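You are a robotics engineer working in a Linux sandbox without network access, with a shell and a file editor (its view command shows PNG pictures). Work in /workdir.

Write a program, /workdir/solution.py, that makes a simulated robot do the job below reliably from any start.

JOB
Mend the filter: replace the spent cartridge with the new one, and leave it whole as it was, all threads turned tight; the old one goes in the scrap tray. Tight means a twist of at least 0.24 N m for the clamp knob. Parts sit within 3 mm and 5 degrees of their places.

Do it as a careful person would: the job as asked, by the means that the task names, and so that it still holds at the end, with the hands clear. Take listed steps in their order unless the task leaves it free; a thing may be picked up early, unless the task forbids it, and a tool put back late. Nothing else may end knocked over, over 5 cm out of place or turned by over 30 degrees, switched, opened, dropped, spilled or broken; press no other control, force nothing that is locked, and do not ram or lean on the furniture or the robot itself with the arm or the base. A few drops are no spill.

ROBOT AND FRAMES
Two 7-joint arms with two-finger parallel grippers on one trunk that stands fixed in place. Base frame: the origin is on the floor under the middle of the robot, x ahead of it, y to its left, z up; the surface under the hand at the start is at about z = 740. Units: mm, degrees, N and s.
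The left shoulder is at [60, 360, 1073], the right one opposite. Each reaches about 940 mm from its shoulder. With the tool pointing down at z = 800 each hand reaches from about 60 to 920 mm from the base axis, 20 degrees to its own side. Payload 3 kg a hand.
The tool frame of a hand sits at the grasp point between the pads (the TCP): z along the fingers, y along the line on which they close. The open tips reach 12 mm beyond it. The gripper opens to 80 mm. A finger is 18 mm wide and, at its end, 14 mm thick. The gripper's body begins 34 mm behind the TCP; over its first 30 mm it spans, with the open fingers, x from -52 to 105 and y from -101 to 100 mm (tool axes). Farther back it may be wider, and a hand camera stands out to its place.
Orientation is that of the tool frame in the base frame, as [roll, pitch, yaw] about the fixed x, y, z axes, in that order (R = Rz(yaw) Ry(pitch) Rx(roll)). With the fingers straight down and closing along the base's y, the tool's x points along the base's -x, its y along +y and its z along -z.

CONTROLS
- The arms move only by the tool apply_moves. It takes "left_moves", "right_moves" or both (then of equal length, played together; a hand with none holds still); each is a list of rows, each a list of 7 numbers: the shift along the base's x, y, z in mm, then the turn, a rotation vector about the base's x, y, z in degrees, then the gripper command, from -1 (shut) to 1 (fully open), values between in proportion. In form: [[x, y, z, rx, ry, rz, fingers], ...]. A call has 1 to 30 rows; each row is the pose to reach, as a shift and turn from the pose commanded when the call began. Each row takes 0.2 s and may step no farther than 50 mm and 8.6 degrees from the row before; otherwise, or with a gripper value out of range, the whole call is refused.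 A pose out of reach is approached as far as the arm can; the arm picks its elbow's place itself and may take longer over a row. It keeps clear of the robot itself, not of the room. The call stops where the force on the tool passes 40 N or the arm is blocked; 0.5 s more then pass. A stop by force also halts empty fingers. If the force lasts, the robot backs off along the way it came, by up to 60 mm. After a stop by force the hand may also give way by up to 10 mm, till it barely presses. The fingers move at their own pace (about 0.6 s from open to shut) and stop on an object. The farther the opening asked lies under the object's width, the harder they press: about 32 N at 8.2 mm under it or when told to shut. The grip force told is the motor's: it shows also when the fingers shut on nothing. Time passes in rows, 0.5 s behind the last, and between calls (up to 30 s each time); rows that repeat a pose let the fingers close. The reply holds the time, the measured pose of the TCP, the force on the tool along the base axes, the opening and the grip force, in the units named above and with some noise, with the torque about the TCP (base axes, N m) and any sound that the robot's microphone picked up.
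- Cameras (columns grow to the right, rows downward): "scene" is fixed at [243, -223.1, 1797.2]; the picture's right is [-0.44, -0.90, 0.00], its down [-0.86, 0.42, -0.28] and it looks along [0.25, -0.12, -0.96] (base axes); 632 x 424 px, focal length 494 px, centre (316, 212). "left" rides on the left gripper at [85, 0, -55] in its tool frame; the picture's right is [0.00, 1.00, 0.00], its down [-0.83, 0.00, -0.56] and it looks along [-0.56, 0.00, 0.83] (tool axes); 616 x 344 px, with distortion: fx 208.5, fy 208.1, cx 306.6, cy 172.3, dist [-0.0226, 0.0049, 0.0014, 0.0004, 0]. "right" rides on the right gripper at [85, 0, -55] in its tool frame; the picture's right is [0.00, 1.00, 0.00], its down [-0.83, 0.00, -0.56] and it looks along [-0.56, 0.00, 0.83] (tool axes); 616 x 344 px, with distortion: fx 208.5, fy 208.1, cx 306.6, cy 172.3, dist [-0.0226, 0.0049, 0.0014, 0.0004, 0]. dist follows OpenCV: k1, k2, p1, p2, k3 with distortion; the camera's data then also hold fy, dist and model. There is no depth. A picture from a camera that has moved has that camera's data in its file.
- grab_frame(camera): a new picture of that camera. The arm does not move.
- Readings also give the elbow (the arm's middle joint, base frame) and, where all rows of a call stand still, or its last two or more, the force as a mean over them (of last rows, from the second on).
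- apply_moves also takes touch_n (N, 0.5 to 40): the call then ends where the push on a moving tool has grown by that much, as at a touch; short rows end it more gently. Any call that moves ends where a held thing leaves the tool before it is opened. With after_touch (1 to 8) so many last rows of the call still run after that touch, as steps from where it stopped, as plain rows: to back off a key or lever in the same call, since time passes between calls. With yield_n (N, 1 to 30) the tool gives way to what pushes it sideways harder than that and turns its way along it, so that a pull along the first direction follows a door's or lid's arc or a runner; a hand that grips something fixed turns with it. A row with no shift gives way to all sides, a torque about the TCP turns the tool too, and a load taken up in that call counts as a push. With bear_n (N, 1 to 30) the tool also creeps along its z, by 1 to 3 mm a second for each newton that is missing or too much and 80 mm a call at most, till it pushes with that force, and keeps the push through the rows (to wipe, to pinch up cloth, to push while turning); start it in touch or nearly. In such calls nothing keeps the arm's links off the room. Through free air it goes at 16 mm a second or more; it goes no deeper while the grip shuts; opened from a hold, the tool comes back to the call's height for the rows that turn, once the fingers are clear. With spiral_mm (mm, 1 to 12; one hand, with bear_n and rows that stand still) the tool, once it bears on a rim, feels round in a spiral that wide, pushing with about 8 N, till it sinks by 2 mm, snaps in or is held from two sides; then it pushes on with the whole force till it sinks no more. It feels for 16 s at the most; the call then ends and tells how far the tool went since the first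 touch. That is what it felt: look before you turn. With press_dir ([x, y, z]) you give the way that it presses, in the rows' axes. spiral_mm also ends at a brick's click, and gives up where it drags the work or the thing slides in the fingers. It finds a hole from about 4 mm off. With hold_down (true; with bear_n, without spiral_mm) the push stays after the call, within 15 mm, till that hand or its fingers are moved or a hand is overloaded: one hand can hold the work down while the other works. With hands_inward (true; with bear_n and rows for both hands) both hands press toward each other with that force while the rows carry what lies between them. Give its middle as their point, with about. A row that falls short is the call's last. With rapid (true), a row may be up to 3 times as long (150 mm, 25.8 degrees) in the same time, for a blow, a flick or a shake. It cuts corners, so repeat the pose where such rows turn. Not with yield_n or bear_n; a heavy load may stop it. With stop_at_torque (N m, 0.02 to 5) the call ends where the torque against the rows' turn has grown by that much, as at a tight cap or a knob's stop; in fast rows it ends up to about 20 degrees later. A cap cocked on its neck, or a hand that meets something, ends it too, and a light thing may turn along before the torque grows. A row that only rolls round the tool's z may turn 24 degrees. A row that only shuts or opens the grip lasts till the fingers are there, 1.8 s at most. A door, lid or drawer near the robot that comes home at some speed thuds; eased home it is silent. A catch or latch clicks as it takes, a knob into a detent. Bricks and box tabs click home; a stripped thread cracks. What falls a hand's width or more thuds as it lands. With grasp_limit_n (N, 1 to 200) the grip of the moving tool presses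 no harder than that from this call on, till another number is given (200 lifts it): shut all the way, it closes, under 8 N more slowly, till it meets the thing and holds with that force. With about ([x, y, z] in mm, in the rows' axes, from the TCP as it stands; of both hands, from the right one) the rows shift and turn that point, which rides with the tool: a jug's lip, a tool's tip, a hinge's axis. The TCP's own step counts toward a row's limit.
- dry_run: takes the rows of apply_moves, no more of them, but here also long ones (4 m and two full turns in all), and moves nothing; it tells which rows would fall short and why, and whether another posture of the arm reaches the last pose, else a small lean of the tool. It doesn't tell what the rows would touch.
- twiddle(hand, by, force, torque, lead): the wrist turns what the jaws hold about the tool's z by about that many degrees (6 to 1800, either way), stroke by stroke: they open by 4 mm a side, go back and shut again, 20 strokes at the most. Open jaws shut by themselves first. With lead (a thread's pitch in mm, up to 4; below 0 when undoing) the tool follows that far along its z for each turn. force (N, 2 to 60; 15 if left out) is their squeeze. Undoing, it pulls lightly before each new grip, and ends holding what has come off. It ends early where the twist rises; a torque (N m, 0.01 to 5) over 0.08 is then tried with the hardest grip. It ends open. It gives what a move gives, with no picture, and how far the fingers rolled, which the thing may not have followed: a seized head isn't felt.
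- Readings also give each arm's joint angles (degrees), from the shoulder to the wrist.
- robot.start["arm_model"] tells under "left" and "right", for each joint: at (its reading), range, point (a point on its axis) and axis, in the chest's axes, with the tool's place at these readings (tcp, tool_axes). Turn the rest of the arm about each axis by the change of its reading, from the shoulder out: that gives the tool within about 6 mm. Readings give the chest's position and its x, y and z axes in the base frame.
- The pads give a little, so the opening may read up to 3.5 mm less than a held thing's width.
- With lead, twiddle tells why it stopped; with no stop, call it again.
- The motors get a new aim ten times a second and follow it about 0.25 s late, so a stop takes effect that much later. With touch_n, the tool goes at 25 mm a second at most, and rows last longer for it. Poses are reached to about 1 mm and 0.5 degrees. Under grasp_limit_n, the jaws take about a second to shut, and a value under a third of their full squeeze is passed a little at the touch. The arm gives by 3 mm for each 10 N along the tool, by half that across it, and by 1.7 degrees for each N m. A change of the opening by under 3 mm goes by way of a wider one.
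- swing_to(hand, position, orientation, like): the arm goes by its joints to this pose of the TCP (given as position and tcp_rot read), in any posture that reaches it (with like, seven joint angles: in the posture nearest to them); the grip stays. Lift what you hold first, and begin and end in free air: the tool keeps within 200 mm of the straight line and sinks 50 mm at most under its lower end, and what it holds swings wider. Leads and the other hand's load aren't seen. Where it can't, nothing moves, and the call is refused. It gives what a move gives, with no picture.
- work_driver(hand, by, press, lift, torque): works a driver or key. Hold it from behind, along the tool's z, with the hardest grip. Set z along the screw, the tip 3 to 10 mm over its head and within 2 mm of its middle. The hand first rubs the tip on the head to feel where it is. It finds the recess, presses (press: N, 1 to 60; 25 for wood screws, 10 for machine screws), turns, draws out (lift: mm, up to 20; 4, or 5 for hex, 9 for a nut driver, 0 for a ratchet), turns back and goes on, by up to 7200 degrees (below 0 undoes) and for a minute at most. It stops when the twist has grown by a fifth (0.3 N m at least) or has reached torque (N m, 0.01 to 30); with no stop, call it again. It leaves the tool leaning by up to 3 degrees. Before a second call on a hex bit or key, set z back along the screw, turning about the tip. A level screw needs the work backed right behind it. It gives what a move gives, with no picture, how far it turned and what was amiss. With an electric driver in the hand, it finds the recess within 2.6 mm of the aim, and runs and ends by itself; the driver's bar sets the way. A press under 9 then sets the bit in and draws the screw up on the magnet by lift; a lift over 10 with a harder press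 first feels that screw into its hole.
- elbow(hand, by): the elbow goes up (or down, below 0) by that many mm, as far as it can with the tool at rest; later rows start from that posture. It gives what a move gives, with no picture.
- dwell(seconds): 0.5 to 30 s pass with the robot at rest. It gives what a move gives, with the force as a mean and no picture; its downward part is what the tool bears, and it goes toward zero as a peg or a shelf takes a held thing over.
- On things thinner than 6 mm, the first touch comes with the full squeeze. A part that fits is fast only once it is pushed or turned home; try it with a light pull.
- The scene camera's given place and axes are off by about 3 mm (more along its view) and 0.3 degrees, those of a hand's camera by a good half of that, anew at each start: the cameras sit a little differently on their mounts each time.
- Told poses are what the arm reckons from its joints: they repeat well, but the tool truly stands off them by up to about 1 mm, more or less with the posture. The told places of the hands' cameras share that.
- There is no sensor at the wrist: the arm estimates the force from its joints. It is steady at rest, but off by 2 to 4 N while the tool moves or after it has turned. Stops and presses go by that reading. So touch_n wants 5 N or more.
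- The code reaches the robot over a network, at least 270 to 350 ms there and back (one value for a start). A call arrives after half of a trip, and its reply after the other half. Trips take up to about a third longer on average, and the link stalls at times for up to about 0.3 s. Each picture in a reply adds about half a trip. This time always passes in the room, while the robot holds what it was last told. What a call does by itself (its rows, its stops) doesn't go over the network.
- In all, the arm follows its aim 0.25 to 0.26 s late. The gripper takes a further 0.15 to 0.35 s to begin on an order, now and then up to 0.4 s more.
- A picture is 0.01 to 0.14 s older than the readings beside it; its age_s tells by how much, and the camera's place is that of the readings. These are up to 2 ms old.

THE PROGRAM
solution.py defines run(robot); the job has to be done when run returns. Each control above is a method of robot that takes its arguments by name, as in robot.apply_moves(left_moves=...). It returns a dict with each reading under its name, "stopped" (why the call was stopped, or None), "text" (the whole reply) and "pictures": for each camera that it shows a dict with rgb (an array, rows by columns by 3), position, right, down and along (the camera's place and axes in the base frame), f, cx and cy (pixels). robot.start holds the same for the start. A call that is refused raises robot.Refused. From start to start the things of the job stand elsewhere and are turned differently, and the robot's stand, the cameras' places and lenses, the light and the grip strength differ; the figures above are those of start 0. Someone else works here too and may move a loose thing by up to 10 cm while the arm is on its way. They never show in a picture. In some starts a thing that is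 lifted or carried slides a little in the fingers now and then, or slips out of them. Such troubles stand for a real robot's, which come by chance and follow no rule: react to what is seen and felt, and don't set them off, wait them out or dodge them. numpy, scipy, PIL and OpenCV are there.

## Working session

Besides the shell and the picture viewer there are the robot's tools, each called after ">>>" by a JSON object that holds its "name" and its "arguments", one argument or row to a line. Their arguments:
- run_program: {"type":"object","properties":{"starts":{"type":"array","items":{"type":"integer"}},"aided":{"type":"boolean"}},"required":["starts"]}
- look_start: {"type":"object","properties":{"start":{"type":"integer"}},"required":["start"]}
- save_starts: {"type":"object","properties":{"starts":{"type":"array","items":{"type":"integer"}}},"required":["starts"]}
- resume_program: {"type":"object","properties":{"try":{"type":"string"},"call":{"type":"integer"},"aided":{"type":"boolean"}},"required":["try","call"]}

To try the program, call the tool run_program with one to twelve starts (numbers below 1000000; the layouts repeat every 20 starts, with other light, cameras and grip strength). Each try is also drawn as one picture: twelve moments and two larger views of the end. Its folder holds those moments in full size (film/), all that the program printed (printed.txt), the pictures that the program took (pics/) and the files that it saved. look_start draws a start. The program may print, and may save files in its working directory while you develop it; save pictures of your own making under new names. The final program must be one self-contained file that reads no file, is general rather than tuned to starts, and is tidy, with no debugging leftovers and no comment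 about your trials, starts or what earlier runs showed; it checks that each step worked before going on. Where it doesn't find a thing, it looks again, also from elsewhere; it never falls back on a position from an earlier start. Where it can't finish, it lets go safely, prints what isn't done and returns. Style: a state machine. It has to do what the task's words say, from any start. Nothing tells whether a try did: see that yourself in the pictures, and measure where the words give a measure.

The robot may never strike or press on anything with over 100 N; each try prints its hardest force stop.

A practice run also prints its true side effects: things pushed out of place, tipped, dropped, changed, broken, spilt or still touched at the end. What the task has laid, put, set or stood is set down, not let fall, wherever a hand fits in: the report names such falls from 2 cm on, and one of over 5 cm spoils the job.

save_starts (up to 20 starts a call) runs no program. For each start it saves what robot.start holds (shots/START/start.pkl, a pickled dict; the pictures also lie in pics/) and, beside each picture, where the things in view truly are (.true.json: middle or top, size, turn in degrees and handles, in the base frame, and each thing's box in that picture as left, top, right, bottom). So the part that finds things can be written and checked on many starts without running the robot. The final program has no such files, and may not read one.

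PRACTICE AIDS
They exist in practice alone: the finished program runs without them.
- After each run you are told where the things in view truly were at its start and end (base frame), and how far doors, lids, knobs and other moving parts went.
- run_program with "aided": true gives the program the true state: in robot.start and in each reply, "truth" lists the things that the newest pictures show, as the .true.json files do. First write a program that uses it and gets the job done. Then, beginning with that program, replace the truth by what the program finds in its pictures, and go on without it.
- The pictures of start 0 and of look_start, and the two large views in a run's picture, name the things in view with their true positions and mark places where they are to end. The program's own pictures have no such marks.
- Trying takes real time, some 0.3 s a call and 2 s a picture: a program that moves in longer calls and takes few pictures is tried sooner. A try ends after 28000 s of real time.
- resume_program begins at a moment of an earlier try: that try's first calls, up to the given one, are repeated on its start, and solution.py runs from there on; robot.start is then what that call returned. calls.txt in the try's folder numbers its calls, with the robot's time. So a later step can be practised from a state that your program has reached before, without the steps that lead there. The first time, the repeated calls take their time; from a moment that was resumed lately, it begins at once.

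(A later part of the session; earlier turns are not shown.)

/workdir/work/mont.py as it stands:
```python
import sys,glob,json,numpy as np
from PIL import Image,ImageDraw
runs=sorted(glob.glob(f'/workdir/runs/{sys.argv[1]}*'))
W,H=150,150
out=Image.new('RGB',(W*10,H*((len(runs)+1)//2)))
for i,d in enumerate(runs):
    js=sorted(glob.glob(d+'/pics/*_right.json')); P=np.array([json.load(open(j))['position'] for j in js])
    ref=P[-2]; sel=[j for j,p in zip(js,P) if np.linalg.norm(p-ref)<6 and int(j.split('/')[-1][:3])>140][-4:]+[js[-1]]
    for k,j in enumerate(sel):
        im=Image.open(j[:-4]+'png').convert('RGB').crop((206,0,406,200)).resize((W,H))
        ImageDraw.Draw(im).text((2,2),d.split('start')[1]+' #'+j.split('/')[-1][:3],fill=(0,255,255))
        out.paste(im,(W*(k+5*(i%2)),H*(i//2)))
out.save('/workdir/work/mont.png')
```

```bash
cd /workdir && sed -n 520,1030p solution.py
```

```text
def locate_tray(views, around, reach, others, known=None):
    """Middle and heading of the red tray, or None; a known pose stands unless another fits clearly better."""
    cells = grid(around, (reach + 90, reach + 90), 3)
    votes, counts = np.zeros((2, *cells.shape[:2]), np.float32)
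    for view in views:
        pixels, seen = plan_view(view, cells, TRAY_RIM - 5, others)
        votes += seen * (2 * view.read(view.colours["red"], pixels) - 1)
        counts += seen
    votes /= np.maximum(counts, 1)
    best, tray = 0.4, None
    if known and votes[in_rectangle(cells - known[0], known[1], TRAY_SIZE)].mean() > 0.25:
        best, tray = votes[in_rectangle(cells - known[0], known[1], TRAY_SIZE)].mean() + 0.15, known
    for angle in range(0, 180, 5):
        shape = in_rectangle(grid((0, 0), (93, 93), 3), angle, TRAY_SIZE).astype(np.float32)
        cover = cv2.filter2D(votes, -1, shape / shape.sum(), borderType=cv2.BORDER_CONSTANT)
        if cover.max() > best:
            best, tray = cover.max(), (cells[cover > cover.max() - 0.01].mean(0), angle)
    return tray


class BenchMap:
    """Where the bench is bare, and how high the things on the rest of it may be.

    Small things count as low, large ones rise backward like the leaflets, and a wall stands on the right.
    """
    STEP = 4.0
    LOW = BENCH + 30.0

    def __init__(self, views, rod, tray, others):
        self.cells = grid(rod, (360, 520), self.STEP)
        votes, counts = np.zeros((2, *self.cells.shape[:2]))
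        for view in views:
            pixels, seen = plan_view(view, self.cells, BENCH, others)
            smooth = view.slopes[..., 0] + view.slopes[..., 2] < 2.0
            votes += seen * view.read(view.colours["wood"] * smooth, pixels)
            counts += seen
        covered = (self.away(rod) < 80) | in_rectangle(self.cells - tray[0], tray[1], TRAY_SIZE + 50)
        for part, pose in others:
            covered |= self.away(pose.foot) < part.radius + 15
        wood = ndimage.binary_opening(votes > 0.5 * counts, iterations=2)
        known = ndimage.binary_propagation(covered, mask=wood | covered)
        bare = ndimage.binary_closing(wood & known, iterations=2)
        self.room = ndimage.distance_transform_edt(bare) * self.STEP

        rows = np.arange(len(bare))[:, None]
        wall_side = np.cumsum(bare.any(0)) == 0
        off_edge = (rows < np.median(bare.argmax(0)[bare.any(0)]) + 2) & ~bare & ~wall_side
        unknown = ndimage.binary_opening(~(bare | covered | off_edge))
        inside = ndimage.distance_transform_edt(unknown) * self.STEP
        behind = (rows - np.maximum.accumulate(rows * ~unknown)) * self.STEP
        heights = np.where(wall_side, 330 * (inside > 24), np.minimum(1.5 * behind, 6 * inside) * (behind > 35))
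        heights = np.maximum(BENCH + np.minimum(heights, 330), self.LOW)
        keep = unknown & (inside < np.where(wall_side, 50, 130))
        keep[1::2] = keep[:, 1::2] = False
        self.posts = np.c_[self.cells[keep], heights[keep]]
        self.tall = ((heights > self.LOW) & (np.cumsum(bare[::-1], 0)[::-1] < 5))[keep]    # no bench shows behind them
        base = self.cells[(votes < 0.8) & (self.away(rod) < 70)]
        self.base = np.c_[base, np.full(len(base), BENCH + HOUSING.seat)]
        self.top = (inside < 20) & ~off_edge & (self.away(rod) > 50)

    def away(self, place):
        return np.linalg.norm(self.cells - place[:2], axis=-1)

    def read(self, layer, places):
        return ndimage.map_coordinates(layer, ((places[:, :2] - self.cells[0, 0]) / self.STEP).T, order=0)

    def block(self, place):
        """Note that a place which looked bare is not."""
        self.room = np.minimum(self.room, self.away(place))

# ---------------------------------------------------------------- the arm

class Dropped(Exception):
    """The held part has left the fingers."""


class Stuck(Exception):
    """The job cannot go on."""


class Arm:
    """One arm, moved to absolute poses; `aim` is the pose last commanded."""

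    def __init__(self, robot, side):
        self.robot, self.side, self.reply = robot, side, robot.start
        self.shoulder = np.array([60.0, 360.0 if side == "left" else -360.0])
        self.lose_aim()
        self.opening, self.squeeze = 80.0, 200
        self.load, self.width = None, 0.0
        self.mount_error = np.zeros(5)
        camera = robot.start["pictures"][side]
        self.mount = self.axes.T @ (camera["position"] - self.place), camera_axes(camera) @ self.axes

    def reading(self, name):
        return np.array(self.reply[f"{self.side}_{name}"], float)

    @property
    def place(self):
        return self.reading("position")

    @property
    def axes(self):
        return Rotation.from_euler("xyz", self.reading("tcp_rot"), degrees=True).as_matrix()

    @property
    def gap(self):
        return float(self.reading("finger_gap"))

    @property
    def swivel(self):
        return self.reading("joint angles")[0]

    @property
    def wrist(self):
        return self.reading("joint angles")[6]

    def bearing(self, place):
        return heading(place[:2] - self.shoulder)

    def elbow_strays(self, xy, least_y):
        """Whether the shoulder is turned far, or so that the elbow would pass a y with the hand low or high at xy."""
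        swivel, bearing = np.radians([self.swivel, self.bearing(xy)])
        forward = np.linalg.norm(xy[:2] - self.shoulder) - np.array([300.0, 480.0])
        elbow_y = self.shoulder[1] + forward * np.sin(swivel) + 82 * np.sin(bearing - swivel)
        return (elbow_y.min() < least_y or abs(self.swivel - self.bearing(self.aim) / 2) > 45
                or self.swivel < min(self.bearing(xy) - 55, -5))

    def lose_aim(self):
        """After a stop the aim is known only roughly; the readings of the next free moves refine it."""
        self.aim, self.aim_axes, self.fixes = self.place, self.axes, np.zeros(3)

    def call(self, control, **arguments):
        self.reply = getattr(self.robot, control)(**arguments)
        if self.load and self.gap < self.width - 6:
            self.lose_aim()
            raise Dropped
        return self.reply["stopped"]

    def play(self, rows, **options):
        moves = [[*map(float, row), self.opening / 40 - 1] for row in rows]
        return self.call("apply_moves", **{f"{self.side}_moves": moves}, **options)

    def shift(self, way, spin=np.zeros(3), step=45.0, swing=8.3, **options):
        """Shift and turn the tool along a straight line; True unless something stopped it."""
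        count = max(np.linalg.norm(way) / step, np.linalg.norm(spin) / swing, 0.1)
        if options:
            shares = np.linspace(0, 1, int(np.ceil(count)) + 1)
        else:
            shares = (1 - np.cos(np.linspace(0, np.pi, int(np.ceil(count * np.pi / 2)) + 1))) / 2
        for first in range(0, len(shares) - 1, 30):
            rows = np.outer(shares[first + 1:first + 31] - shares[first], np.r_[way, spin])
            stopped = self.play(rows, **options)
            if stopped and "row's line" in stopped and not np.any(spin):
                self.aim = self.aim + unit(way) * (unit(way) @ (self.place - self.aim))
                self.fixes[way != 0] = 0
            elif stopped:
                self.lose_aim()
            if stopped:
                return False
            self.aim, self.aim_axes = self.aim + rows[-1, :3], turn(rows[-1, 3:]) @ self.aim_axes
        return True

    def move(self, place, axes=None, step=45.0, **options):
        """Go to a pose through free air, rolling whichever way keeps the wrist within its range."""
        axes = self.aim_axes if axes is None else axes
        spin = Rotation.from_matrix(axes @ self.aim_axes.T).as_rotvec(degrees=True)
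        wrist = self.wrist - spin[2] + self.bearing(place) - self.bearing(self.aim)
        if abs(spin[2]) > 60 and not -195 < wrist < 125:
            spin -= 360 * unit(spin)
        if max(np.linalg.norm(place - self.aim), np.linalg.norm(spin) / 3) < 0.1:
            return True
        if not self.shift(place - self.aim, spin, step, **options):
            return False
        if np.linalg.norm(self.place - self.aim) > 8:
            self.aim, self.fixes = self.place, np.zeros(3)
            return False
        self.fixes = np.minimum(self.fixes + 1, 8)
        lag = Rotation.from_matrix(self.axes @ self.aim_axes.T).as_rotvec(degrees=True)
        self.aim = self.aim + (self.place - self.aim) / self.fixes
        self.aim_axes = turn(lag / self.fixes[0]) @ self.aim_axes
        return True

    def square_shoulder(self, xy):
        """Turn the shoulder to face ahead, or a little toward xy, with the tool at rest; True if it then does."""
        wanted = max(0.0, min(self.bearing(xy) - 35, self.bearing(self.aim)))
        for swivel in wanted + np.array([0, 10, -10, 20]):
            joints = self.reading("joint angles")
            joints[[0, 2, 4]] = swivel, self.bearing(self.aim) - swivel, 0.0
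            with suppress(self.robot.Refused):
                self.call("swing_to", hand=self.side, position=self.place.tolist(),
                          orientation=self.reading("tcp_rot").tolist(), like=joints.tolist())
                self.lose_aim()
            if abs(self.swivel - wanted) < 30:
                return True
        return False

    def raise_elbow(self):
        with suppress(self.robot.Refused):
            self.call("elbow", hand=self.side, by=100)

    def creep(self, place):
        """Go slowly to a place among other things; True unless the tool touched one."""
        return self.move(place, step=5.0, touch_n=12.0)

    def reaches(self, place, axes):
        """Whether the tool can turn to the given axes where it is, and then go to the place."""
        spin = Rotation.from_matrix(axes @ self.aim_axes.T).as_rotvec(degrees=True)
        rows = [[*map(float, np.r_[share * (place - self.aim), spin]), self.opening / 40 - 1] for share in (0, 1)]
        return "fall short" not in self.robot.dry_run(**{f"{self.side}_moves": rows})["text"]

    def feel(self, rise, step=2.0, force=6.0):
        """Go up or down by `rise`; True if the tool met something on the way."""
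        return not self.shift(UP * rise, step=step, touch_n=force)

    def roll(self, angle, rise=0.0, **options):
        """Turn the upright tool anticlockwise, seen from above."""
        return self.shift(UP * rise, UP * angle, swing=23.0, grasp_limit_n=self.squeeze, **options)

    def fingers(self, opening, squeeze=200):
        self.opening, self.squeeze = opening, squeeze
        if self.play(np.zeros((1, 6)), grasp_limit_n=squeeze):
            self.lose_aim()
            self.play(np.zeros((1, 6)), grasp_limit_n=squeeze)

    def look(self):
        return self.view(self.robot.grab_frame(camera=self.side))

    def view(self, reply):
        picture = reply["pictures"][self.side]
        axes = camera_axes(picture).T @ self.mount[1]
        return View(picture, (picture["position"] - axes @ self.mount[0], axes, self.gap)).remounted(self.mount_error)



# ---------------------------------------------------------------- room for the hand

LEANS = (-32, -16, 0, 16, 32, 50)   # beyond these the gripper's body would meet the bench
SCANT, CRAMPED, AMPLE = 2.0, 6.0, 25.0


def setting_lean(in_hand, lean):
    """The lean at which to set down a part that was gripped at `lean`.

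    That is one which stands it up, or lays it down from its head, and else the same.
    """
    best = np.clip(np.degrees(np.arctan2(in_hand.axis[0], -in_hand.axis[2])), LEANS[0], LEANS[-1])
    before, after = (tilt(downward(0, angle) @ in_hand.axis) for angle in (lean, best))
    return best if after < 15 or before - after > 70 else lean


@dataclass
class Stance:
    """A pose of the hand at a part, with the room that it has there."""
    place: np.ndarray
    yaw: float
    lean: float
    room: float
    righting: bool = False      # a fallen part that is gripped so can be stood up

    @property
    def axes(self):
        return downward(self.yaw, self.lean)

    def resembles(self, other):
        return np.linalg.norm(self.place - other.place) < 10 and np.linalg.norm(self.axes - other.axes) < 0.5


class Clutter:
    """All that the hand must miss as it handles a part: posts, as rows of x, y and top height."""

    def __init__(self, arm, bench, part, known_posts, small_things):
        self.arm, self.bench, self.part, self.known_posts = arm, bench, part, known_posts
        posts = np.r_[known_posts, bench.posts[small_things | bench.tall]]
        points = (posts[:, None] - np.outer(np.arange(0, 340, 20), UP)).reshape(-1, 3)
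        self.points = points[points[:, 2] > BENCH]
        half = part.opening / 2
        self.boxes = np.array([((-10, -half - 15, -10), (10, half + 15, 12)),     # finger tips
                               ((-12, -half - 28, -34), (12, half + 28, -10)),    # finger shanks
                               ((-30, -102, -115), (30, 102, -34)),               # palm
                               ((-52, -22, -115), (105, 22, -42)),                # camera and its bracket
                               ((-46, -46, -155), (72, 72, -115)),                # flange
                               ((-55, -55, -290), (55, 55, -155))])               # wrist

    def room(self, place, axes):
        """The hand's distance from everything, up to what is ample; along the fingers less will do."""
        points = (self.points - place) @ axes
        points = points[(np.abs(points[:, :2]) < 130).all(1), None]
        x, y, z = np.maximum(np.maximum(self.boxes[:, 0] - points, points - self.boxes[:, 1]), 0).T
        return np.min(np.maximum(np.hypot(x, y), 2.5 * z), initial=AMPLE)

    def floor_room(self, places):
        """How far the bench is bare round each of the places."""
        gaps = np.linalg.norm(places[:, None, :2] - self.known_posts[:, :2], axis=-1)
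        return np.minimum(self.bench.read(self.bench.room, places), gaps.min(1))

    def yaws(self, place, first, step):
        """The yaws, in steps from a given one, that are within the wrist's range at a place."""
        return [yaw for yaw in first + spread(360, step) if -112 < yaw - self.arm.bearing(place) < 200]

    def stance(self, place, yaw, lean):
        """A stance with its room: cramped if the elbow swings out, scant if the forearm comes down on something."""
        axes = downward(yaw, lean)
        outward, along = at(unit(place[:2] - self.arm.shoulder), 0.0), axes[:, 2]
        from_wrist = self.known_posts - (place - 207 * along - 88 * unit(outward - along * (along @ outward)))
        forearm_room = np.linalg.norm(from_wrist[from_wrist[:, 2] > -56, :2], axis=1).min(initial=np.inf) - 110
        elbow_room = CRAMPED if along @ outward > 0.25 else AMPLE
        return Stance(place, yaw, lean, min(self.room(place, axes), max(forearm_room, SCANT), elbow_room))

    def stances(self, point, in_tool=np.zeros(3), lean=0.0, liked=0.0):
        """Stances that bring a point of the tool to a given point: the roomiest near the liked yaw first."""
        found = [self.stance(point - downward(yaw, lean) @ in_tool, yaw, lean) for yaw in self.yaws(point, liked, 15)]
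        return sorted(found, key=lambda stance: 0.06 * abs(stance.yaw - liked) - stance.room - 4 * min(stance.room, 5))

    def rescues(self, pose):
        """Stances for gripping the part however it rests: first those that can right it, last the cramped ones."""
        part, found = self.part, []
        step = 15 if abs(pose.axis[2]) > 0.98 else 180 if part.height > 50 else 90
        heights = (part.waist, part.height / 2, part.height - part.waist) if step == 180 else (part.waist,)
        for yaw, lean, height in product(self.yaws(pose.foot, heading(pose.axis), step), LEANS, heights):
            axes = downward(yaw, lean)
            place = pose.point(height) - 5 * axes[:, 2]
            place[2] = max(place[2], part.lowest(pose) + 19)
            in_hand = pose.held(place, axes)
            if part.lowest(in_hand) > -32:
                found.append(self.stance(place, yaw, lean))
                found[-1].righting = abs(setting_lean(in_hand, lean) - lean) > 10
        return sorted((stance for stance in found if stance.room >= SCANT),
                      key=lambda s: (s.room <= CRAMPED, not s.righting, 0.1 * abs(s.lean) - s.room))

    def settings(self, spot, in_hand, lean):
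        """Stances in which a part gripped at `lean` rests on a spot; their room is also that to take it up again."""
        lean = setting_lean(in_hand, lean)
        axis = downward(0, lean) @ in_hand.axis
        found = self.stances(spot + UP * self.part.sag(axis), self.part.middle(in_hand), lean)
        if tilt(axis) > 30:
            rooms = [self.righting_room(in_hand.carried(s.place, s.axes)) if s.room > SCANT else 0.0 for s in found]
        elif abs(lean) > 10:
            rooms = [self.stances(spot + UP * self.part.grip)[0].room] * len(found)
        else:
            return found
        return sorted((replace(s, room=min(s.room, room)) for s, room in zip(found, rooms)), key=lambda s: -s.room)

    def righting_room(self, pose):
        """The room that there would be for the part to lie so, and for the hand to stand it up."""
        room = self.floor_room(pose.point(np.array([[0.1], [0.9]]) * self.part.height)).min() - self.part.radius - 4
        rescues = room > SCANT and self.rescues(pose)
        return min(room, rescues[0].room) if rescues and rescues[0].righting else 0.0


# ---------------------------------------------------------------- the job

PLAN = ((KNOB, "bench"), (HOUSING, "bench"), (DISC, "bench"), (SPENT, "tray"),
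        (NEW, "rod"), (DISC, "rod"), (HOUSING, "rod"), (KNOB, "rod"))
CLEAR_HEIGHT = BENCH + 205.0
WALL_ROOM = 250.0   # how far to the right of the filter hand and elbow are still well clear of the wall
PARKING = np.array([340.0, 470.0, BENCH + 470.0])   # of the left hand
STROKE = 252.0
TIGHT = 0.4     # N m; well over the 0.24 that is asked


class Job:
    """The state machine: each state is a method that returns the next one."""

    def __init__(self, robot):
        self.arm, self.idle_arm = Arm(robot, "right"), Arm(robot, "left")
        self.plan = list(PLAN)
        self.detour = False     # the part goes to a free place first, to be gripped anew
        self.stack = [SPENT, DISC, HOUSING, KNOB]
        self.threaded = True
        self.poses = {}         # of the parts that are not on the rod
        self.yaw = 0.0          # of the hand as it last travelled
        self.yaws = {}          # of the hand as it set each part down
        self.in_hand = None     # pose of the held part in the tool's axes
        self.as_gripped = None  # that pose as the part was lifted, with a view of it
        self.gripping = None    # the stance in which the part is taken
        self.misses = []        # the stances in which a grip has failed
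        self.spot = None        # where the part is to be set down
        self.rod = self.arm.shoulder + (480, 100)   # till the filter is found, the middle of the arm's reach
        self.tray = self.bench = self.surveys = None
        self.setbacks = Counter()
        self.failures = 0

    # ---- what is known

    @property
    def part(self):
        return self.plan[0][0]

    @property
    def goal(self):
        return "bench" if self.detour else self.plan[0][1]

    @property
    def pose(self):
        """Where the next part rests."""
        return self.poses.get(self.part, self.seated(self.part))

    def seated(self, part):
        return Pose(at(self.rod, KNOB_REST if part == KNOB and not self.threaded else BENCH + part.seat), UP)

    def held_pose(self):
        return self.in_hand.carried(self.arm.place, self.arm.axes)

    def others(self, *parts):
        """Every part but the given ones, with its pose."""
        known = {**{fitted: self.seated(fitted) for fitted in self.stack}, **self.poses}
        if self.arm.load:
            known[self.arm.load] = self.held_pose()
        return [(other, pose) for other, pose in known.items() if other not in parts]

    def in_tray(self, places):
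        return in_rectangle(places[..., :2] - self.tray[0], self.tray[1], TRAY_SIZE)

    def over_filter(self, places, reach=25.0):
        return np.linalg.norm(places[..., :2] - self.rod, axis=-1) < reach

    def ground(self, around, reach):
        """Tiles near a place on which a part may rest."""
        places = tiles(around, reach)
        places[self.in_tray(places), 2] = TRAY_FLOOR
        places[self.over_filter(places), 2] = PERCH
        return places[(places[:, 2] > BENCH) | self.bench.read(self.bench.top, places) | (reach < 30)]

    def setback(self, what, limit=4):
        """Count a step that did not work, and give up when it keeps failing."""
        print(what)
        self.setbacks[what] += 1
        if self.setbacks[what] > limit:
            raise Stuck(what)

    # ---- choosing places

    def clutter(self, small_things=True, without=None):
        """All that is in the way as the next part is handled."""
        circle = np.array([[np.cos(a), np.sin(a), 0.0] for a in np.arange(12) * np.pi / 6])
        rim = lattice(np.linspace(-0.5, 0.5, 13), np.linspace(-0.5, 0.5, 9)) * TRAY_SIZE
        rim = self.tray[0] + rim[(np.abs(rim) > TRAY_SIZE / 2 - 1).any(1)] @ turn(UP * self.tray[1])[:2, :2].T
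        posts = [self.bench.base, np.c_[rim, np.full(len(rim), TRAY_RIM)], at(self.rod, ROD_TOP) + 5 * circle]
        for (other, pose), share in product(self.others(self.part, without), (0, 0.33, 0.67, 1)):
            bulge = UP * other.radius * np.hypot(*pose.axis[:2])
            posts.append(pose.point(share * other.height) + bulge + other.radius * circle)
        if SPENT in self.stack and self.arm.load:
            posts.append(at(self.tray[0], TRAY_FLOOR + SPENT.height) + 35 * circle)
        return Clutter(self.arm, self.bench, self.part, np.concatenate(posts), small_things)

    def settings(self):
        return self.clutter().settings(self.spot, self.in_hand, self.gripping.lean)

    def untried(self, stances):
        return [stance for stance in stances if not any(stance.resembles(missed) for missed in self.misses)]

    def free_spot(self):
        """A bare place on the bench where the hand can set its part down and fetch it again."""
        part, clutter = self.part, self.clutter()
        cells = self.bench.cells[::4, ::4].reshape(-1, 2)
        room, reach = clutter.floor_room(cells), np.linalg.norm(cells - self.arm.shoulder, axis=1)
        fit = np.flatnonzero((room > part.radius + 10) & (reach > 330) & (reach < 760) & ~self.in_tray(cells))
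        merit = (np.minimum(room, 90) - 0.2 * np.linalg.norm(cells - self.rod, axis=1)
                 - 0.5 * np.maximum(self.rod[0] - 50 - cells[:, 0], 0) - 0.5 * abs(reach - np.clip(reach, 420, 700)))
        for other, pose in self.poses.items():
            nearness = np.maximum(150 - np.linalg.norm(cells - other.middle(pose)[:2], axis=1), 0)
            merit -= nearness * (0.003 * other.height if pose.upright else 5.0)
        best, spot = -np.inf, None
        for i in fit[np.argsort(-merit[fit])]:
            if merit[i] + 4 * AMPLE <= best:
                break
            hand_room = clutter.settings(at(cells[i], BENCH), self.in_hand, self.gripping.lean)[0].room
            if hand_room >= CRAMPED and merit[i] + 4 * hand_room > best:
                best, spot = merit[i] + 4 * hand_room, at(cells[i], BENCH)
        if spot is None:
            raise Stuck(f"there is no free place for the {part.name}")
        return spot

    # ---- moving

    def go(self, place, axes=None):
        while not self.arm.move(place, axes):
            self.setback("the arm was stopped in free air", limit=2)
            self.arm.shift(UP * 20)

    def clear_height(self):
        """The height of the TCP at which hand and load pass over everything."""
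        if not self.arm.load:
            return CLEAR_HEIGHT + 12
        return CLEAR_HEIGHT + np.linalg.norm(self.in_hand.foot) + self.part.radius * np.hypot(*self.in_hand.axis[:2])

    def in_open(self, xy):
        """The nearest place at which the hand can turn clear of wall, leaflet and robot."""
        return np.clip(xy[:2], (310, self.rod[1] - WALL_ROOM), self.rod + (60, 300))

    def mend_posture(self, xy):
        """Square the shoulder for a reach to xy: here, or else where the upper arm stands upright."""
        self.go(at(self.arm.aim, max(self.arm.aim[2], self.clear_height() + 40)))
        if not self.arm.square_shoulder(xy):
            self.arm.raise_elbow()
            self.go(at(self.in_open(self.arm.shoulder + (440, 320)), BENCH + 350))
            self.arm.raise_elbow()
            self.arm.square_shoulder(xy)

    def travel(self, xy, yaw=0.0, height=0.0):
        """Rise clear of everything, right the hand, and cross to the open place nearest the given one.

        The yaw is followed only so far as the wrist is sure to reach it. A load is not turned over the filter.
        """
        clear, leaning = self.clear_height(), tilt(-self.arm.aim_axes[:, 2]) > 10
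        if self.arm.aim[2] < clear - 5:
            self.go(at(self.arm.aim, clear + 40 * leaning))
        self.go(at(self.in_open(self.arm.aim), self.arm.aim[2]))
        if leaning:
            self.go(self.arm.aim, downward(self.yaw))
        place = at(self.in_open(xy), max(clear, height))
```

```bash
cd /workdir && sed -n 1030,1523p solution.py
```

```text
        place = at(self.in_open(xy), max(clear, height))
        if self.arm.elbow_strays(xy, self.rod[1] - WALL_ROOM):
            self.mend_posture(xy)
        self.yaw = np.clip(yaw, self.arm.bearing(place) - 75, self.arm.bearing(place) + 155)
        if self.arm.load and np.linalg.norm(downward(self.yaw) - self.arm.aim_axes) > 0.5:
            if self.over_filter(self.arm.aim):
                self.go(place)
            elif self.over_filter(place):
                self.go(self.arm.aim, downward(self.yaw))
        self.go(place, downward(self.yaw))

    def hover(self, stances):
        """Bring the hand high over the first of the stances that the arm reaches; returns that one."""
        for stance in stances:
            leaning = abs(stance.lean) > 10
            self.travel(stance.place, stance.yaw, self.clear_height() + 40 * leaning)
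            if (self.yaw == stance.yaw and not leaning) or self.arm.reaches(stance.place, stance.axes):
                self.go(self.arm.aim, stance.axes)
                self.go(at(stance.place, self.arm.aim[2]))
                return stance
        raise Stuck(f"the hand has no room to handle the {self.part.name}")

    def bring_foot(self, place):
        """Move the held part's foot to a place, with the part upright."""
        axes = Rotation.align_vectors([UP], [downward() @ self.in_hand.axis])[0].as_matrix() @ downward()
        self.go(place - axes @ self.in_hand.foot, axes)

    def let_go(self):
        self.arm.load = None
        self.arm.fingers(self.part.opening)

    # ---- looking

    def look_over(self, xy, height=0.0):
        self.travel(xy, height=height)
        return self.arm.look()

    def wide_views(self):
        """Pictures from high over several places near the filter."""
        for offset in ((-115, 160), (-115, -110), (-20, 30), (-170, 30), (-100, 280)):
            yield self.look_over(self.rod + offset, BENCH + 390)

    def confirm(self, view, part, pose):
        """Note the exact pose of a part if the view shows it about as given; True if it does.

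        Close under the hand, shadow dulls its colour; there an outline that fits right at the place will do.
        """
        found, score = locate([view], part, self.ground(part.middle(pose), 0), [pose.axis], self.others(part))
        if score <= 0.35 and np.linalg.norm(view.eye - pose.point(part.height)) < 180:
            found, _, share = refine([view], part, pose, self.others(part))
            score = share if np.linalg.norm(found.foot - pose.foot) < 3 else 0.0
        if score > 0.35:
            self.poses[part] = found
        return score > 0.35

    def examine(self, part, around):
        """Look at a place from three sides and note how the part rests there; True if it is there."""
        views = [self.look_over(around[:2] + offset) for offset in ((-50, 0), (40, 130), (40, -130))]
        axes = resting_axes(part, on_rod=self.over_filter(around))
        pose, score = locate(views, part, self.ground(around, 25), axes, self.others(part), self.surveys)
        if score > 0.5:
            self.poses[part] = pose
        return score > 0.5

    def search(self, part, origin, view):
        """Find a part that has left a place, and may have fallen over."""
        self.poses.pop(part, None)
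        ground = self.ground(origin, 450)
        for view in chain([view], self.wide_views()):
            pose, score = locate([view], part, ground, resting_axes(part), self.others(part), self.surveys)
            if score < 0.35:
                continue
            if self.examine(part, part.middle(pose)):
                pose = self.poses[part]
                if part.bore and tilt(pose.axis) > 45 and pose.axis[:2] @ (part.middle(pose) - origin)[:2] < 0:
                    self.poses[part] = Pose(pose.point(part.height), -pose.axis)
                return
            ground = ground[np.linalg.norm((ground - part.middle(pose))[:, :2], axis=1) > 30]
        raise Stuck(f"the {part.name} is not to be seen")

    def follow_parts(self, view):
        """Note the new places of free parts that the view shows to have been moved."""
        for part, pose in list(self.poses.items()):
            in_sight = trace(view, part, pose, self.others(part))[3].sum() / outline(part, pose, view.eye)[2].sum()
            if in_sight > 0.8 and not self.confirm(view, part, pose):
                pose, score = locate([view], part, self.ground(pose.foot, 130), [UP], self.others(part), self.surveys)
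                if score > 0.5:
                    self.poses[part] = pose

    def follow_tray(self, view):
        """Note where the tray now is, looking from elsewhere if need be; True unless it is plainly where it was."""
        before = self.tray[0]
        for tries, view in enumerate(chain([view], self.wide_views())):
            tray = locate_tray([view], before, 150, self.others(), self.tray)
            if tray:
                self.tray = tray
                return tries > 0 or np.linalg.norm(tray[0] - before) > 12
        raise Stuck("the scrap tray is not to be seen")

    def measure_hold(self):
        """Look how the held part sits in the fingers now; returns the view."""
        view = self.arm.look()
        self.in_hand = locate_held(view, self.part, *self.as_gripped) or self.in_hand
        return view

    def seat_error(self, part):
        """Look from over the rod how far the part stands off its seat; infinity if it isn't seen near there."""
        seat = self.seated(part)
        pose, score, _ = refine([self.look_over(self.rod)], part, seat, doubt=(0.2, 0.2, 3.0))
        return abs(pose.foot[2] - seat.foot[2]) if score > 0.5 else np.inf

    # ---- states: finding one's way about

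    def find_filter(self):
        """Park the left arm and find the filter."""
        views = [arm.view(arm.reply) for arm in (self.arm, self.idle_arm)]
        if not all(self.idle_arm.move(at(xy, PARKING[2])) for xy in (self.idle_arm.aim, PARKING)):
            raise Stuck("the left arm cannot be parked")
        for view in chain(views, self.wide_views()):
            pose, score = locate([view], CLOSED, tiles(self.rod, 350, BENCH + CLOSED.seat))
            if score > 0.58:
                self.rod = pose.foot[:2]
                return self.survey
        raise Stuck("the filter is not to be seen")

    def survey(self):
        """Find the new cartridge and the tray, and map the bench."""
        views = []
        for view in self.wide_views():
            views.append(view)
            pose, score = locate([view], CLOSED, tiles(self.rod, 30, BENCH + CLOSED.seat))
            if score > 0.5:
                self.rod = pose.foot[:2]
            self.tray = locate_tray(views, self.rod, 350, self.others())
            if self.tray and len(views) > 1:
                pose, score = locate(views, NEW, tiles(self.rod, 400), others=self.others())
                if score > 0.58:
                    self.poses[NEW] = pose
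                    self.surveys = views
                    return self.calibrate
        raise Stuck("the new cartridge or the scrap tray is not to be seen")

    def calibrate(self):
        """Look at the filter from all round, for the rod's axis and the camera's true seat."""
        views, sightings = [], []
        for yaw, height in ((0, 260), (150, 215), (40, 215), (-80, 215)):
            self.go(at(self.rod, BENCH + height))
            self.arm.roll(self.arm.wrist + yaw)
            views.append(self.arm.look())
            pose, score = locate(views[-1:], CLOSED, tiles(self.rod, 10, BENCH + CLOSED.seat))
            if score < 0.2:
                self.setback("the filter is not clear in the picture", limit=2)
                return self.calibrate
            sightings.append(pose.foot[:2])
        rows = np.concatenate([np.c_[np.eye(2), -view.hand[1][:2, :2]] for view in views])
        rough = np.linalg.lstsq(rows, np.concatenate(sightings), rcond=None)[0]

        def model(numbers):
            axis = turn([*numbers[7:], 0.0]) @ UP
            pose = Pose(at(numbers, ROD_TOP) - axis * (ROD_TOP - BENCH - CLOSED.seat), axis)
            return [(view.remounted(numbers[2:7]), CLOSED, pose, ()) for view in views]

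        numbers, share = fit_edges(model, [*rough, 0, 0, 0, 0, 0], (3, 3, 2, 2, 1.5, 0.7, 0.7, 0.15, 0.15),
                                   (4.0, 3.0, 2.0, 2.0, 1.5, 1.5))
        if share < 0.35:
            self.setback("the filter is not clear in the picture", limit=2)
            return self.calibrate
        self.rod, self.arm.mount_error = numbers[:2], numbers[2:7]
        self.surveys = [view.remounted(self.arm.mount_error) for view in self.surveys + views]
        self.bench = BenchMap(self.surveys, self.rod, self.tray, self.others())
        for view, (part, pose) in product(self.surveys, self.others()):
            view.blot(outline(part, pose, view.eye)[0])
        return self.take

    # ---- states: taking a part

    def take(self):
        """Open the fingers for the next part and choose how to come at it."""
        on_rod = self.over_filter(self.pose.foot)
        self.arm.opening, self.detour = self.part.opening, on_rod and self.part not in self.stack
        return self.approach_stack if on_rod else self.approach

    def approach_stack(self):
        """Bring the open fingers just over the top part on the rod."""
        place = self.pose.point(self.part.grip)
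        self.gripping = self.hover([Stance(place, yaw=0.0, lean=0.0, room=np.inf)])
        self.go(at(place, max(place[2] + 20, ROD_TOP - 10)))
        return self.grip

    def approach(self):
        """Bring the open fingers just over a part that stands free, watching that nothing is moved."""
        part, pose = self.part, self.pose
        stances = self.untried(self.clutter().stances(pose.point(part.grip), liked=self.yaws.get(part, 0.0)))
        if not pose.upright or stances[0].room <= SCANT:
            return self.lean_in
        first = self.hover(stance for stance in stances if stance.room > SCANT)
        for height in (45.0, 20.0):
            view = self.arm.look()
            if not self.confirm(view, part, self.pose):
                self.setback(f"the {part.name} is not where it was")
                self.search(part, pose.foot, view)
                return self.take
            if height > 30:
                self.follow_parts(view)
            place = self.pose.point(part.grip)
            self.gripping = replace(first, place=place, room=self.clutter().room(place, first.axes))
            if (np.linalg.norm(place - first.place) > 15 or self.gripping.room < first.room / 3
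                    or not self.arm.creep(place + UP * (max(part.height - part.grip, 0) + height))):
                self.setback(f"things near the {part.name} have moved", limit=6)
                return self.take
        return self.grip

    def lean_in(self):
        """Bring the open fingers over a part that has fallen or is hemmed in, to take it to a free place."""
        self.setback(f"the {self.part.name} cannot be taken from above", limit=8)
        self.detour = True
        stances = self.untried(self.clutter().rescues(self.pose) + self.clutter(small_things=False).rescues(self.pose))
        if not stances:
            return self.make_room
        self.gripping = self.hover(stances)
        return self.grip if self.arm.creep(self.gripping.place + UP * 30) else self.look_again

    def make_room(self):
        """First move away a neighbour that keeps the hand from the part."""
        for other, pose in self.others(self.part, SPENT, *self.stack):
            if self.untried(self.clutter(small_things=False, without=other).rescues(self.pose)):
                self.setback(f"the {other.name} is in the way", limit=2)
                self.bench.block(pose.foot)
                self.plan.insert(0, (other, "bench"))
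                return self.take
        raise Stuck(f"the hand has no room to take the {self.part.name}")

    def grip(self):
        """Feel down round the part and close the fingers on it."""
        part, place = self.part, self.gripping.place
        self.arm.feel(place[2] - self.arm.aim[2], step=4.0, force=7.0)
        if self.arm.place[2] > place[2] + (7 if self.detour else 2):
            return self.look_again
        self.arm.fingers(0)
        self.in_hand = self.pose.held(at(place, self.arm.place[2]), self.gripping.axes)
        self.arm.width = self.arm.gap + 0.8
        least = min(part.height, 2 * part.radius) - 2 if self.detour else 2 * part.radius
        if not least - 3 < self.arm.width < 2 * part.radius + 3:
            self.arm.fingers(part.opening)
            return self.look_again
        return self.unscrew if part == KNOB and self.threaded else self.lift

    def look_again(self):
        """After a grip that failed, find out anew how things stand."""
        part = self.part
        self.setback(f"the fingers did not get hold of the {part.name}")
        self.misses.append(self.gripping)
        if part in self.poses:
            origin = self.poses[part].foot
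            view = self.look_over(origin, BENCH + 300)
            self.follow_tray(view)
            self.search(part, origin, view)
            self.follow_parts(view)
        return self.take

    def unscrew(self):
        """Undo the knob stroke by stroke till a light pull lifts it."""
        for _ in range(14):
            self.arm.fingers(2 * KNOB.radius + 11)
            self.arm.roll(self.arm.wrist - 88)
            self.arm.fingers(0)
            height = self.arm.aim[2] + PITCH * STROKE / 360
            self.arm.roll(STROKE, PITCH * STROKE / 360)
            if not self.arm.feel(4.0, step=1.5):
                self.threaded = False
                return self.lift
            self.go(at(self.rod, height))
        raise Stuck("the clamp knob does not come off")

    def lift(self):
        """Note how the gripped part looks in the fingers; from the rod, take it straight up."""
        part = self.arm.load = self.part
        self.as_gripped = self.in_hand, self.arm.look()
        self.poses.pop(part, None)
        if part in self.stack:
            self.stack.remove(part)
            if not self.arm.move(at(self.arm.aim, self.clear_height()), step=20.0):
                raise Stuck(f"the {part.name} does not come off the rod")
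        return self.carry

    # ---- states: putting it somewhere

    def carry(self):
        return {"rod": self.fit, "bench": self.carry_to_bench, "tray": self.carry_to_tray}[self.goal]

    def carry_to_bench(self):
        """Carry the held part over a free place, and see that the place is still free."""
        self.spot = self.free_spot()
        planned = self.settings()[0]
        self.travel(planned.place, planned.yaw)
        view = self.measure_hold()
        self.tray = locate_tray([view], self.tray[0], 120, self.others(), self.tray) or self.tray
        self.follow_parts(view)
        if self.in_tray(self.spot) or self.settings()[0].room < min(planned.room, 15) - 3:
            return self.change_spot
        return self.set_down

    def carry_to_tray(self):
        """Carry the held part over the middle of the tray."""
        self.spot = at(self.tray[0], TRAY_FLOOR)
        planned = self.settings()[0]
        self.travel(planned.place, planned.yaw)
        view = self.measure_hold()
        self.follow_tray(view)
        self.follow_parts(view)
        return self.set_down if np.linalg.norm(self.tray[0] - self.spot[:2]) < 12 else self.change_spot

    def set_down(self):
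        """Lower the held part till it rests, and let go."""
        part, stance = self.part, self.hover(self.settings())
        if (not self.arm.creep(stance.place + UP * 45) or self.goal == "tray" and self.follow_tray(self.arm.look())
                or not self.arm.creep(stance.place + UP * 10)):
            return self.change_spot
        self.arm.feel(-15.0)
        if abs(self.arm.place[2] - stance.place[2]) > 4:
            self.measure_hold()
        if part.lowest(self.held_pose()) > self.spot[2] + (8 if self.detour else 4):
            return self.change_spot
        self.let_go()
        self.poses[part], self.yaws[part] = Pose(self.spot, UP), stance.yaw
        return self.check_standing

    def change_spot(self):
        """Give up a place that the held part did not come down to."""
        self.setback(f"the place for the {self.part.name} is no longer free")
        self.bench.block(self.spot)
        return self.carry

    def check_standing(self):
        """See that the part stands where it was set down."""
        part = self.part
        if self.detour:
            self.search(part, self.held_pose().foot, self.look_over(self.spot))
            if self.failures:
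                return self.withdraw
            return self.next_step if self.plan[0] == (part, "bench") and self.poses[part].upright else self.take
        self.go(self.arm.aim + UP * 70)
        view = self.arm.look()
        if not self.confirm(view, part, self.poses[part]):
            self.search(part, self.spot, view)
        return self.next_step

    def fit(self):
        """Lower the held part over the rod onto its seat."""
        part, rest = self.part, self.seated(self.part).foot[2]
        self.travel(self.rod)
        height = ROD_TOP + 6
        for attempt in range(6):
            self.measure_hold()
            self.bring_foot(at(self.rod, height))
            for stop, step, force in ((ROD_TOP - 4, 1.5, 6.0), (rest + 12, 4.0, 9.0), (rest - 4, 2.0, 7.0)):
                if height > stop + 2 and self.arm.feel(stop - height, step, force):
                    break
                height = min(height, stop)
            if self.held_pose().foot[2] > rest + 1.8 and attempt % 2:
                self.arm.play(np.zeros((3, 6)), bear_n=6, spiral_mm=4)
                self.arm.lose_aim()
                self.arm.feel(rest - 4 - self.held_pose().foot[2], 3.0, force=8.0)
            if self.held_pose().foot[2] < rest + 1.8:
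                self.let_go()
                self.stack.append(part)
                return self.start_thread if part == KNOB else self.check_seat
            print(f"the {part.name} caught on its way down")
            self.arm.shift(UP * 5)
            height = self.held_pose().foot[2]
        self.setback(f"the {part.name} does not go onto the rod", limit=2)
        self.detour = True
        return self.carry

    def check_seat(self):
        """See that the fitted part sits in its place."""
        if self.seat_error(self.part) > 3:
            self.setback(f"the {self.part.name} is not on its seat", limit=2)
            return self.take
        return self.next_step

    # ---- states: screwing the knob on

    def stroke_on(self, press=0.0):
        """One clockwise stroke on the knob with a light grip."""
        self.arm.fingers(2 * KNOB.radius + 11)
        self.arm.roll(self.arm.wrist + STROKE - 88)
        self.arm.fingers(0, squeeze=14)
        if not self.arm.roll(-STROKE, -PITCH * STROKE / 360 - press):
            self.setback("a stroke on the clamp knob was stopped")

    def start_thread(self):
        """Turn the knob that rests on the rod till a light pull no longer lifts it."""
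        self.go(self.seated(KNOB).point(KNOB.grip), downward())
        self.stroke_on(press=0.8)
        self.stroke_on()
        height = self.arm.aim[2]
        self.arm.fingers(0)
        self.threaded = self.arm.feel(4.0, step=1.5)
        self.go(at(self.rod, height))
        if self.threaded:
            return self.run_down
        self.let_go()
        self.setback("the clamp knob has not taken the thread", limit=3)
        return self.start_thread

    def run_down(self):
        """Spin the knob down to just over the housing, then turn it till it bears."""
        while self.arm.aim[2] > self.seated(KNOB).point(KNOB.grip)[2]:
            self.stroke_on()
        self.twist()
        return self.tighten

    def twist(self):
        """Turn the knob on; returns how far the fingers rolled before it was tight, infinity if it never was."""
        self.arm.fingers(2 * KNOB.radius + 11)
        self.arm.roll(self.arm.wrist + 60)
        self.go(self.seated(KNOB).point(KNOB.grip))
        stopped = self.arm.call("twiddle", hand=self.arm.side, by=720, force=30, torque=TIGHT, lead=PITCH)
        self.arm.lose_aim()
        return self.arm.reply["fingers rolled"] if "torque" in (stopped or "") else np.inf

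    def tighten(self):
        """Turn the knob till a fresh twist finds it tight at once, and see that it is home."""
        if self.twist() > 120:
            self.setback("the clamp knob still turned", limit=6)
            return self.tighten
        self.let_go()
        if self.seat_error(KNOB) > 1.5:
            self.setback("the clamp knob is tight but not home", limit=1)
            return self.take
        return self.next_step

    # ---- states: going on, recovering, ending

    def next_step(self):
        self.plan.pop(0)
        return self.take if self.plan else self.check_tray

    def check_tray(self):
        """See that the spent cartridge is still in the tray."""
        view = self.look_over(self.tray[0], BENCH + 300)
        self.follow_tray(view)
        self.follow_parts(view)
        if not self.in_tray(SPENT.middle(self.poses[SPENT])):
            self.plan.append((SPENT, "tray"))
            self.setback("the spent cartridge is not in the scrap tray", limit=2)
            return self.take
        print("done")
        return self.withdraw

    def recover(self):
        """Find the part that has left the fingers."""
        part, origin = self.part, self.held_pose().foot
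        self.let_go()
        self.setback(f"the {part.name} slipped out of the fingers")
        if self.over_filter(origin, 100) and self.seat_error(part) < 3:
            self.stack.append(part)
        else:
            self.search(part, origin, self.look_over(origin, BENCH + 300))
        return self.withdraw if self.failures else self.take

    def give_up(self, reason):
        """Say what is left undone; returns the state that ends the job safely."""
        self.failures += 1
        print("cannot go on:", reason)
        if self.failures == 1:
            print("not done:", "; ".join(f"{part.name} to the {goal}" for part, goal in self.plan) or "the last check")
            if self.arm.load:
                self.detour = True
                return self.carry
        return self.withdraw if self.failures < 3 else None

    def withdraw(self):
        """Lower anything still held till it rests, open the fingers and take the hand clear."""
        if self.arm.load:
            self.arm.feel(BENCH + 12 - self.arm.aim[2], step=4.0)
            self.let_go()
        self.arm.fingers(max(self.arm.opening, KNOB.opening))
        self.travel(self.arm.aim, height=BENCH + 350)

    def run(self):
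        state = self.find_filter
        while state:
            try:
                state = state()
            except Dropped:
                state = self.recover
            except (Stuck, self.arm.robot.Refused, cv2.error, ValueError, LookupError) as reason:
                state = self.give_up(reason)


def run(robot):
    Job(robot).run()
```

```bash
cd /workdir && python3 work/mont.py 043 && cp solution.py work/final_v2.py; ls runs/043_start135; tail -30 runs/043_start135/calls.txt | cut -c1-220
```

```text
calls.txt
film
film.png
pics
printed.txt
solution.py
267 519.2 s apply_moves
268 523.1 s apply_moves
269 525.0 s apply_moves
270 528.0 s apply_moves
271 530.0 s apply_moves
272 532.9 s apply_moves
273 534.3 s apply_moves
274 537.4 s apply_moves
275 539.3 s apply_moves
276 542.4 s apply_moves
277 543.8 s apply_moves
278 546.8 s apply_moves
279 549.0 s apply_moves
280 552.0 s apply_moves
281 553.7 s apply_moves
282 555.9 s apply_moves
283 556.9 s apply_moves
284 597.6 s twiddle
285 599.0 s apply_moves
286 600.3 s apply_moves
287 601.3 s apply_moves
288 626.4 s twiddle
289 628.1 s apply_moves
290 629.3 s apply_moves
291 631.1 s apply_moves
292 631.4 s grab_frame
293 634.0 s apply_moves
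294 634.3 s grab_frame
295 635.8 s apply_moves
296 637.0 s apply_moves
```

View /workdir/work/mont.png

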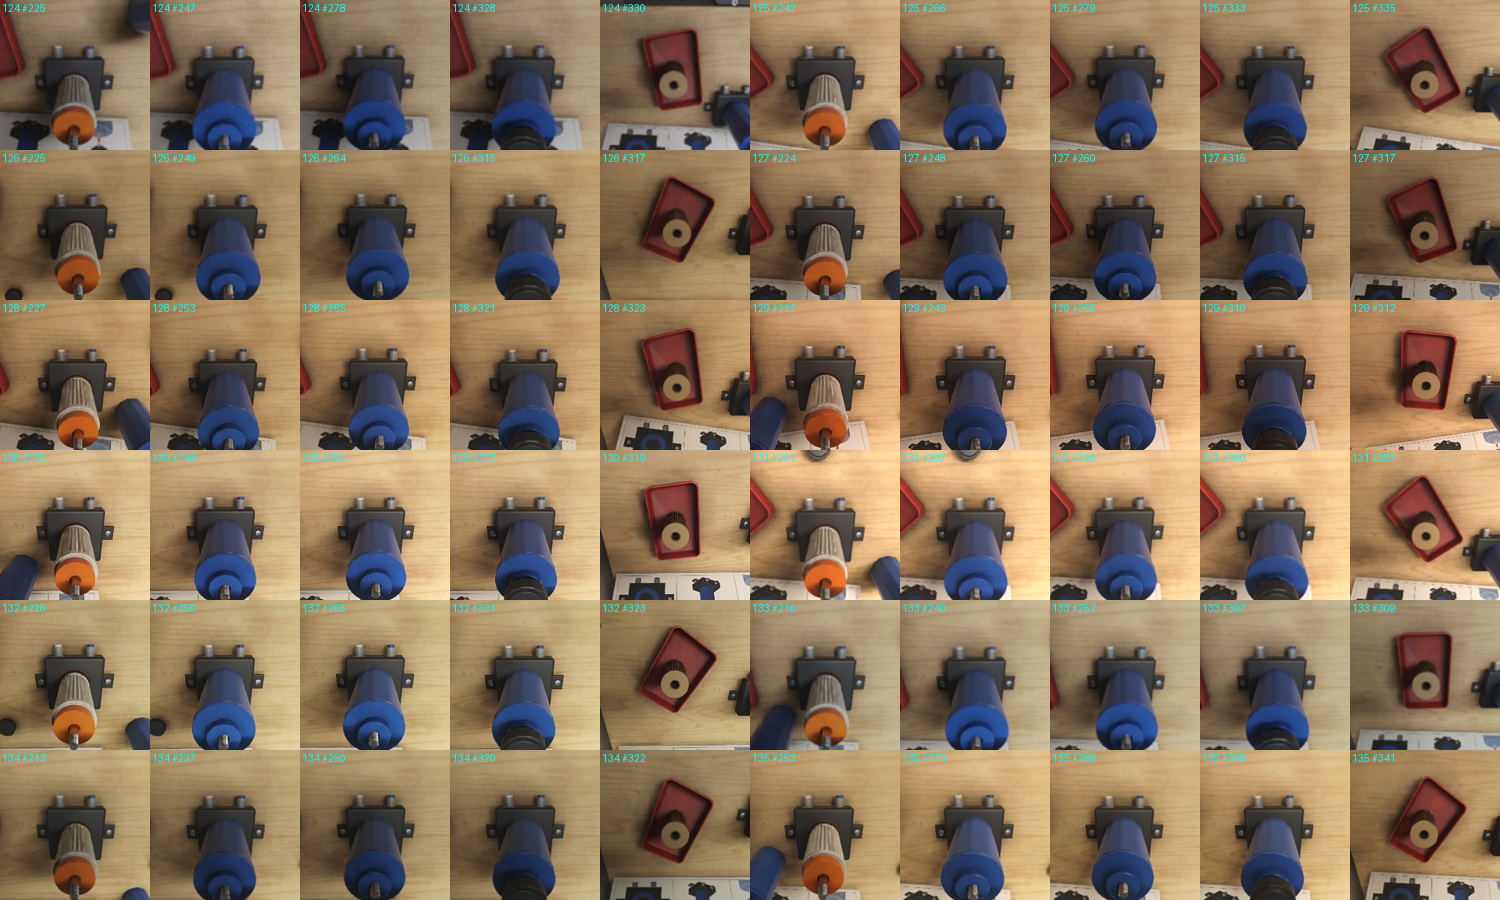

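```bash
cd /workdir && for s in 135 134 129 131 125 124 126; do echo == $s; grep twiddle runs/043_start$s/calls.txt | tr '\n' ';'; tail -1 runs/043_start$s/calls.txt; done; ls work; ls -t runs | head -20
```

```text
== 135
284 597.6 s twiddle;288 626.4 s twiddle;296 637.0 s apply_moves
== 134
253 535.0 s twiddle;257 591.1 s twiddle;261 637.1 s twiddle;265 698.3 s twiddle;269 720.0 s twiddle;277 729.9 s apply_moves
== 129
259 554.5 s twiddle;263 571.6 s twiddle;271 582.7 s apply_moves
== 131
315 699.2 s twiddle;319 762.3 s twiddle;323 808.5 s twiddle;327 826.4 s twiddle;335 839.0 s apply_moves
== 125
278 585.8 s twiddle;282 602.8 s twiddle;290 615.2 s apply_moves
== 124
274 657.6 s twiddle;278 676.0 s twiddle;286 690.2 s apply_moves
== 126
262 580.3 s twiddle;266 597.0 s twiddle;274 610.0 s apply_moves
c1.py
c2.py
c3.py
col.pkl
debug.py
dev.py
drops.py
e1.py
e10.py
e11.py
e16.py
e17.py
e18.py
e19.py
e2.py
e20.py
e21.py
e22.py
e23.py
e24.py
e3.py
e4.py
e40.py
e41.py
e42.py
e5.py
e50.py
e51.py
e52.py
e53.py
e54.py
e55.py
e56.py
e57.py
e6.py
e7.py
e8.py
e9.py
ed.py
final_v1.py
final_v2.py
fk.py
h1.py
h2.py
h3.py
h4.py
h5.py
h6.py
k1.py
k2.py
k3.py
k4.py
k5.py
k6.py
k7.py
k8.py
k8a.txt
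k8b.txt
lib0.py
m.png
m0.png
m1.png
m2.png
mc.sh
mont.png
mont.py
p1.py
p2.pkl
p2.py
p3.py
p4.py
p5.py
p6.py
post.py
q1.py
q2.py
q3.py
q4.py
r1.py
r2.py
r3.py
r4.py
r5.py
r6.py
rs.sh
s1.py
seg.sh
shape.py
sheet.png
sol.py
solution_v1.py
src_v1
sum.sh
t1.py
t2.py
t3.py
t4.py
t5.py
v1.out
v1.py
v2.out
v3.py
v4.py
x_drop.py
x_perch.py
x_probe.py
x_shape.py
x_slip.py
043_start131
043_start134
043_start124
043_start135
043_start132
043_start126
043_start125
043_start128
043_start133
043_start127
043_start129
043_start130
042_start116
042_start120
042_start113
042_start122
042_start117
042_start119
042_start123
042_start112
```

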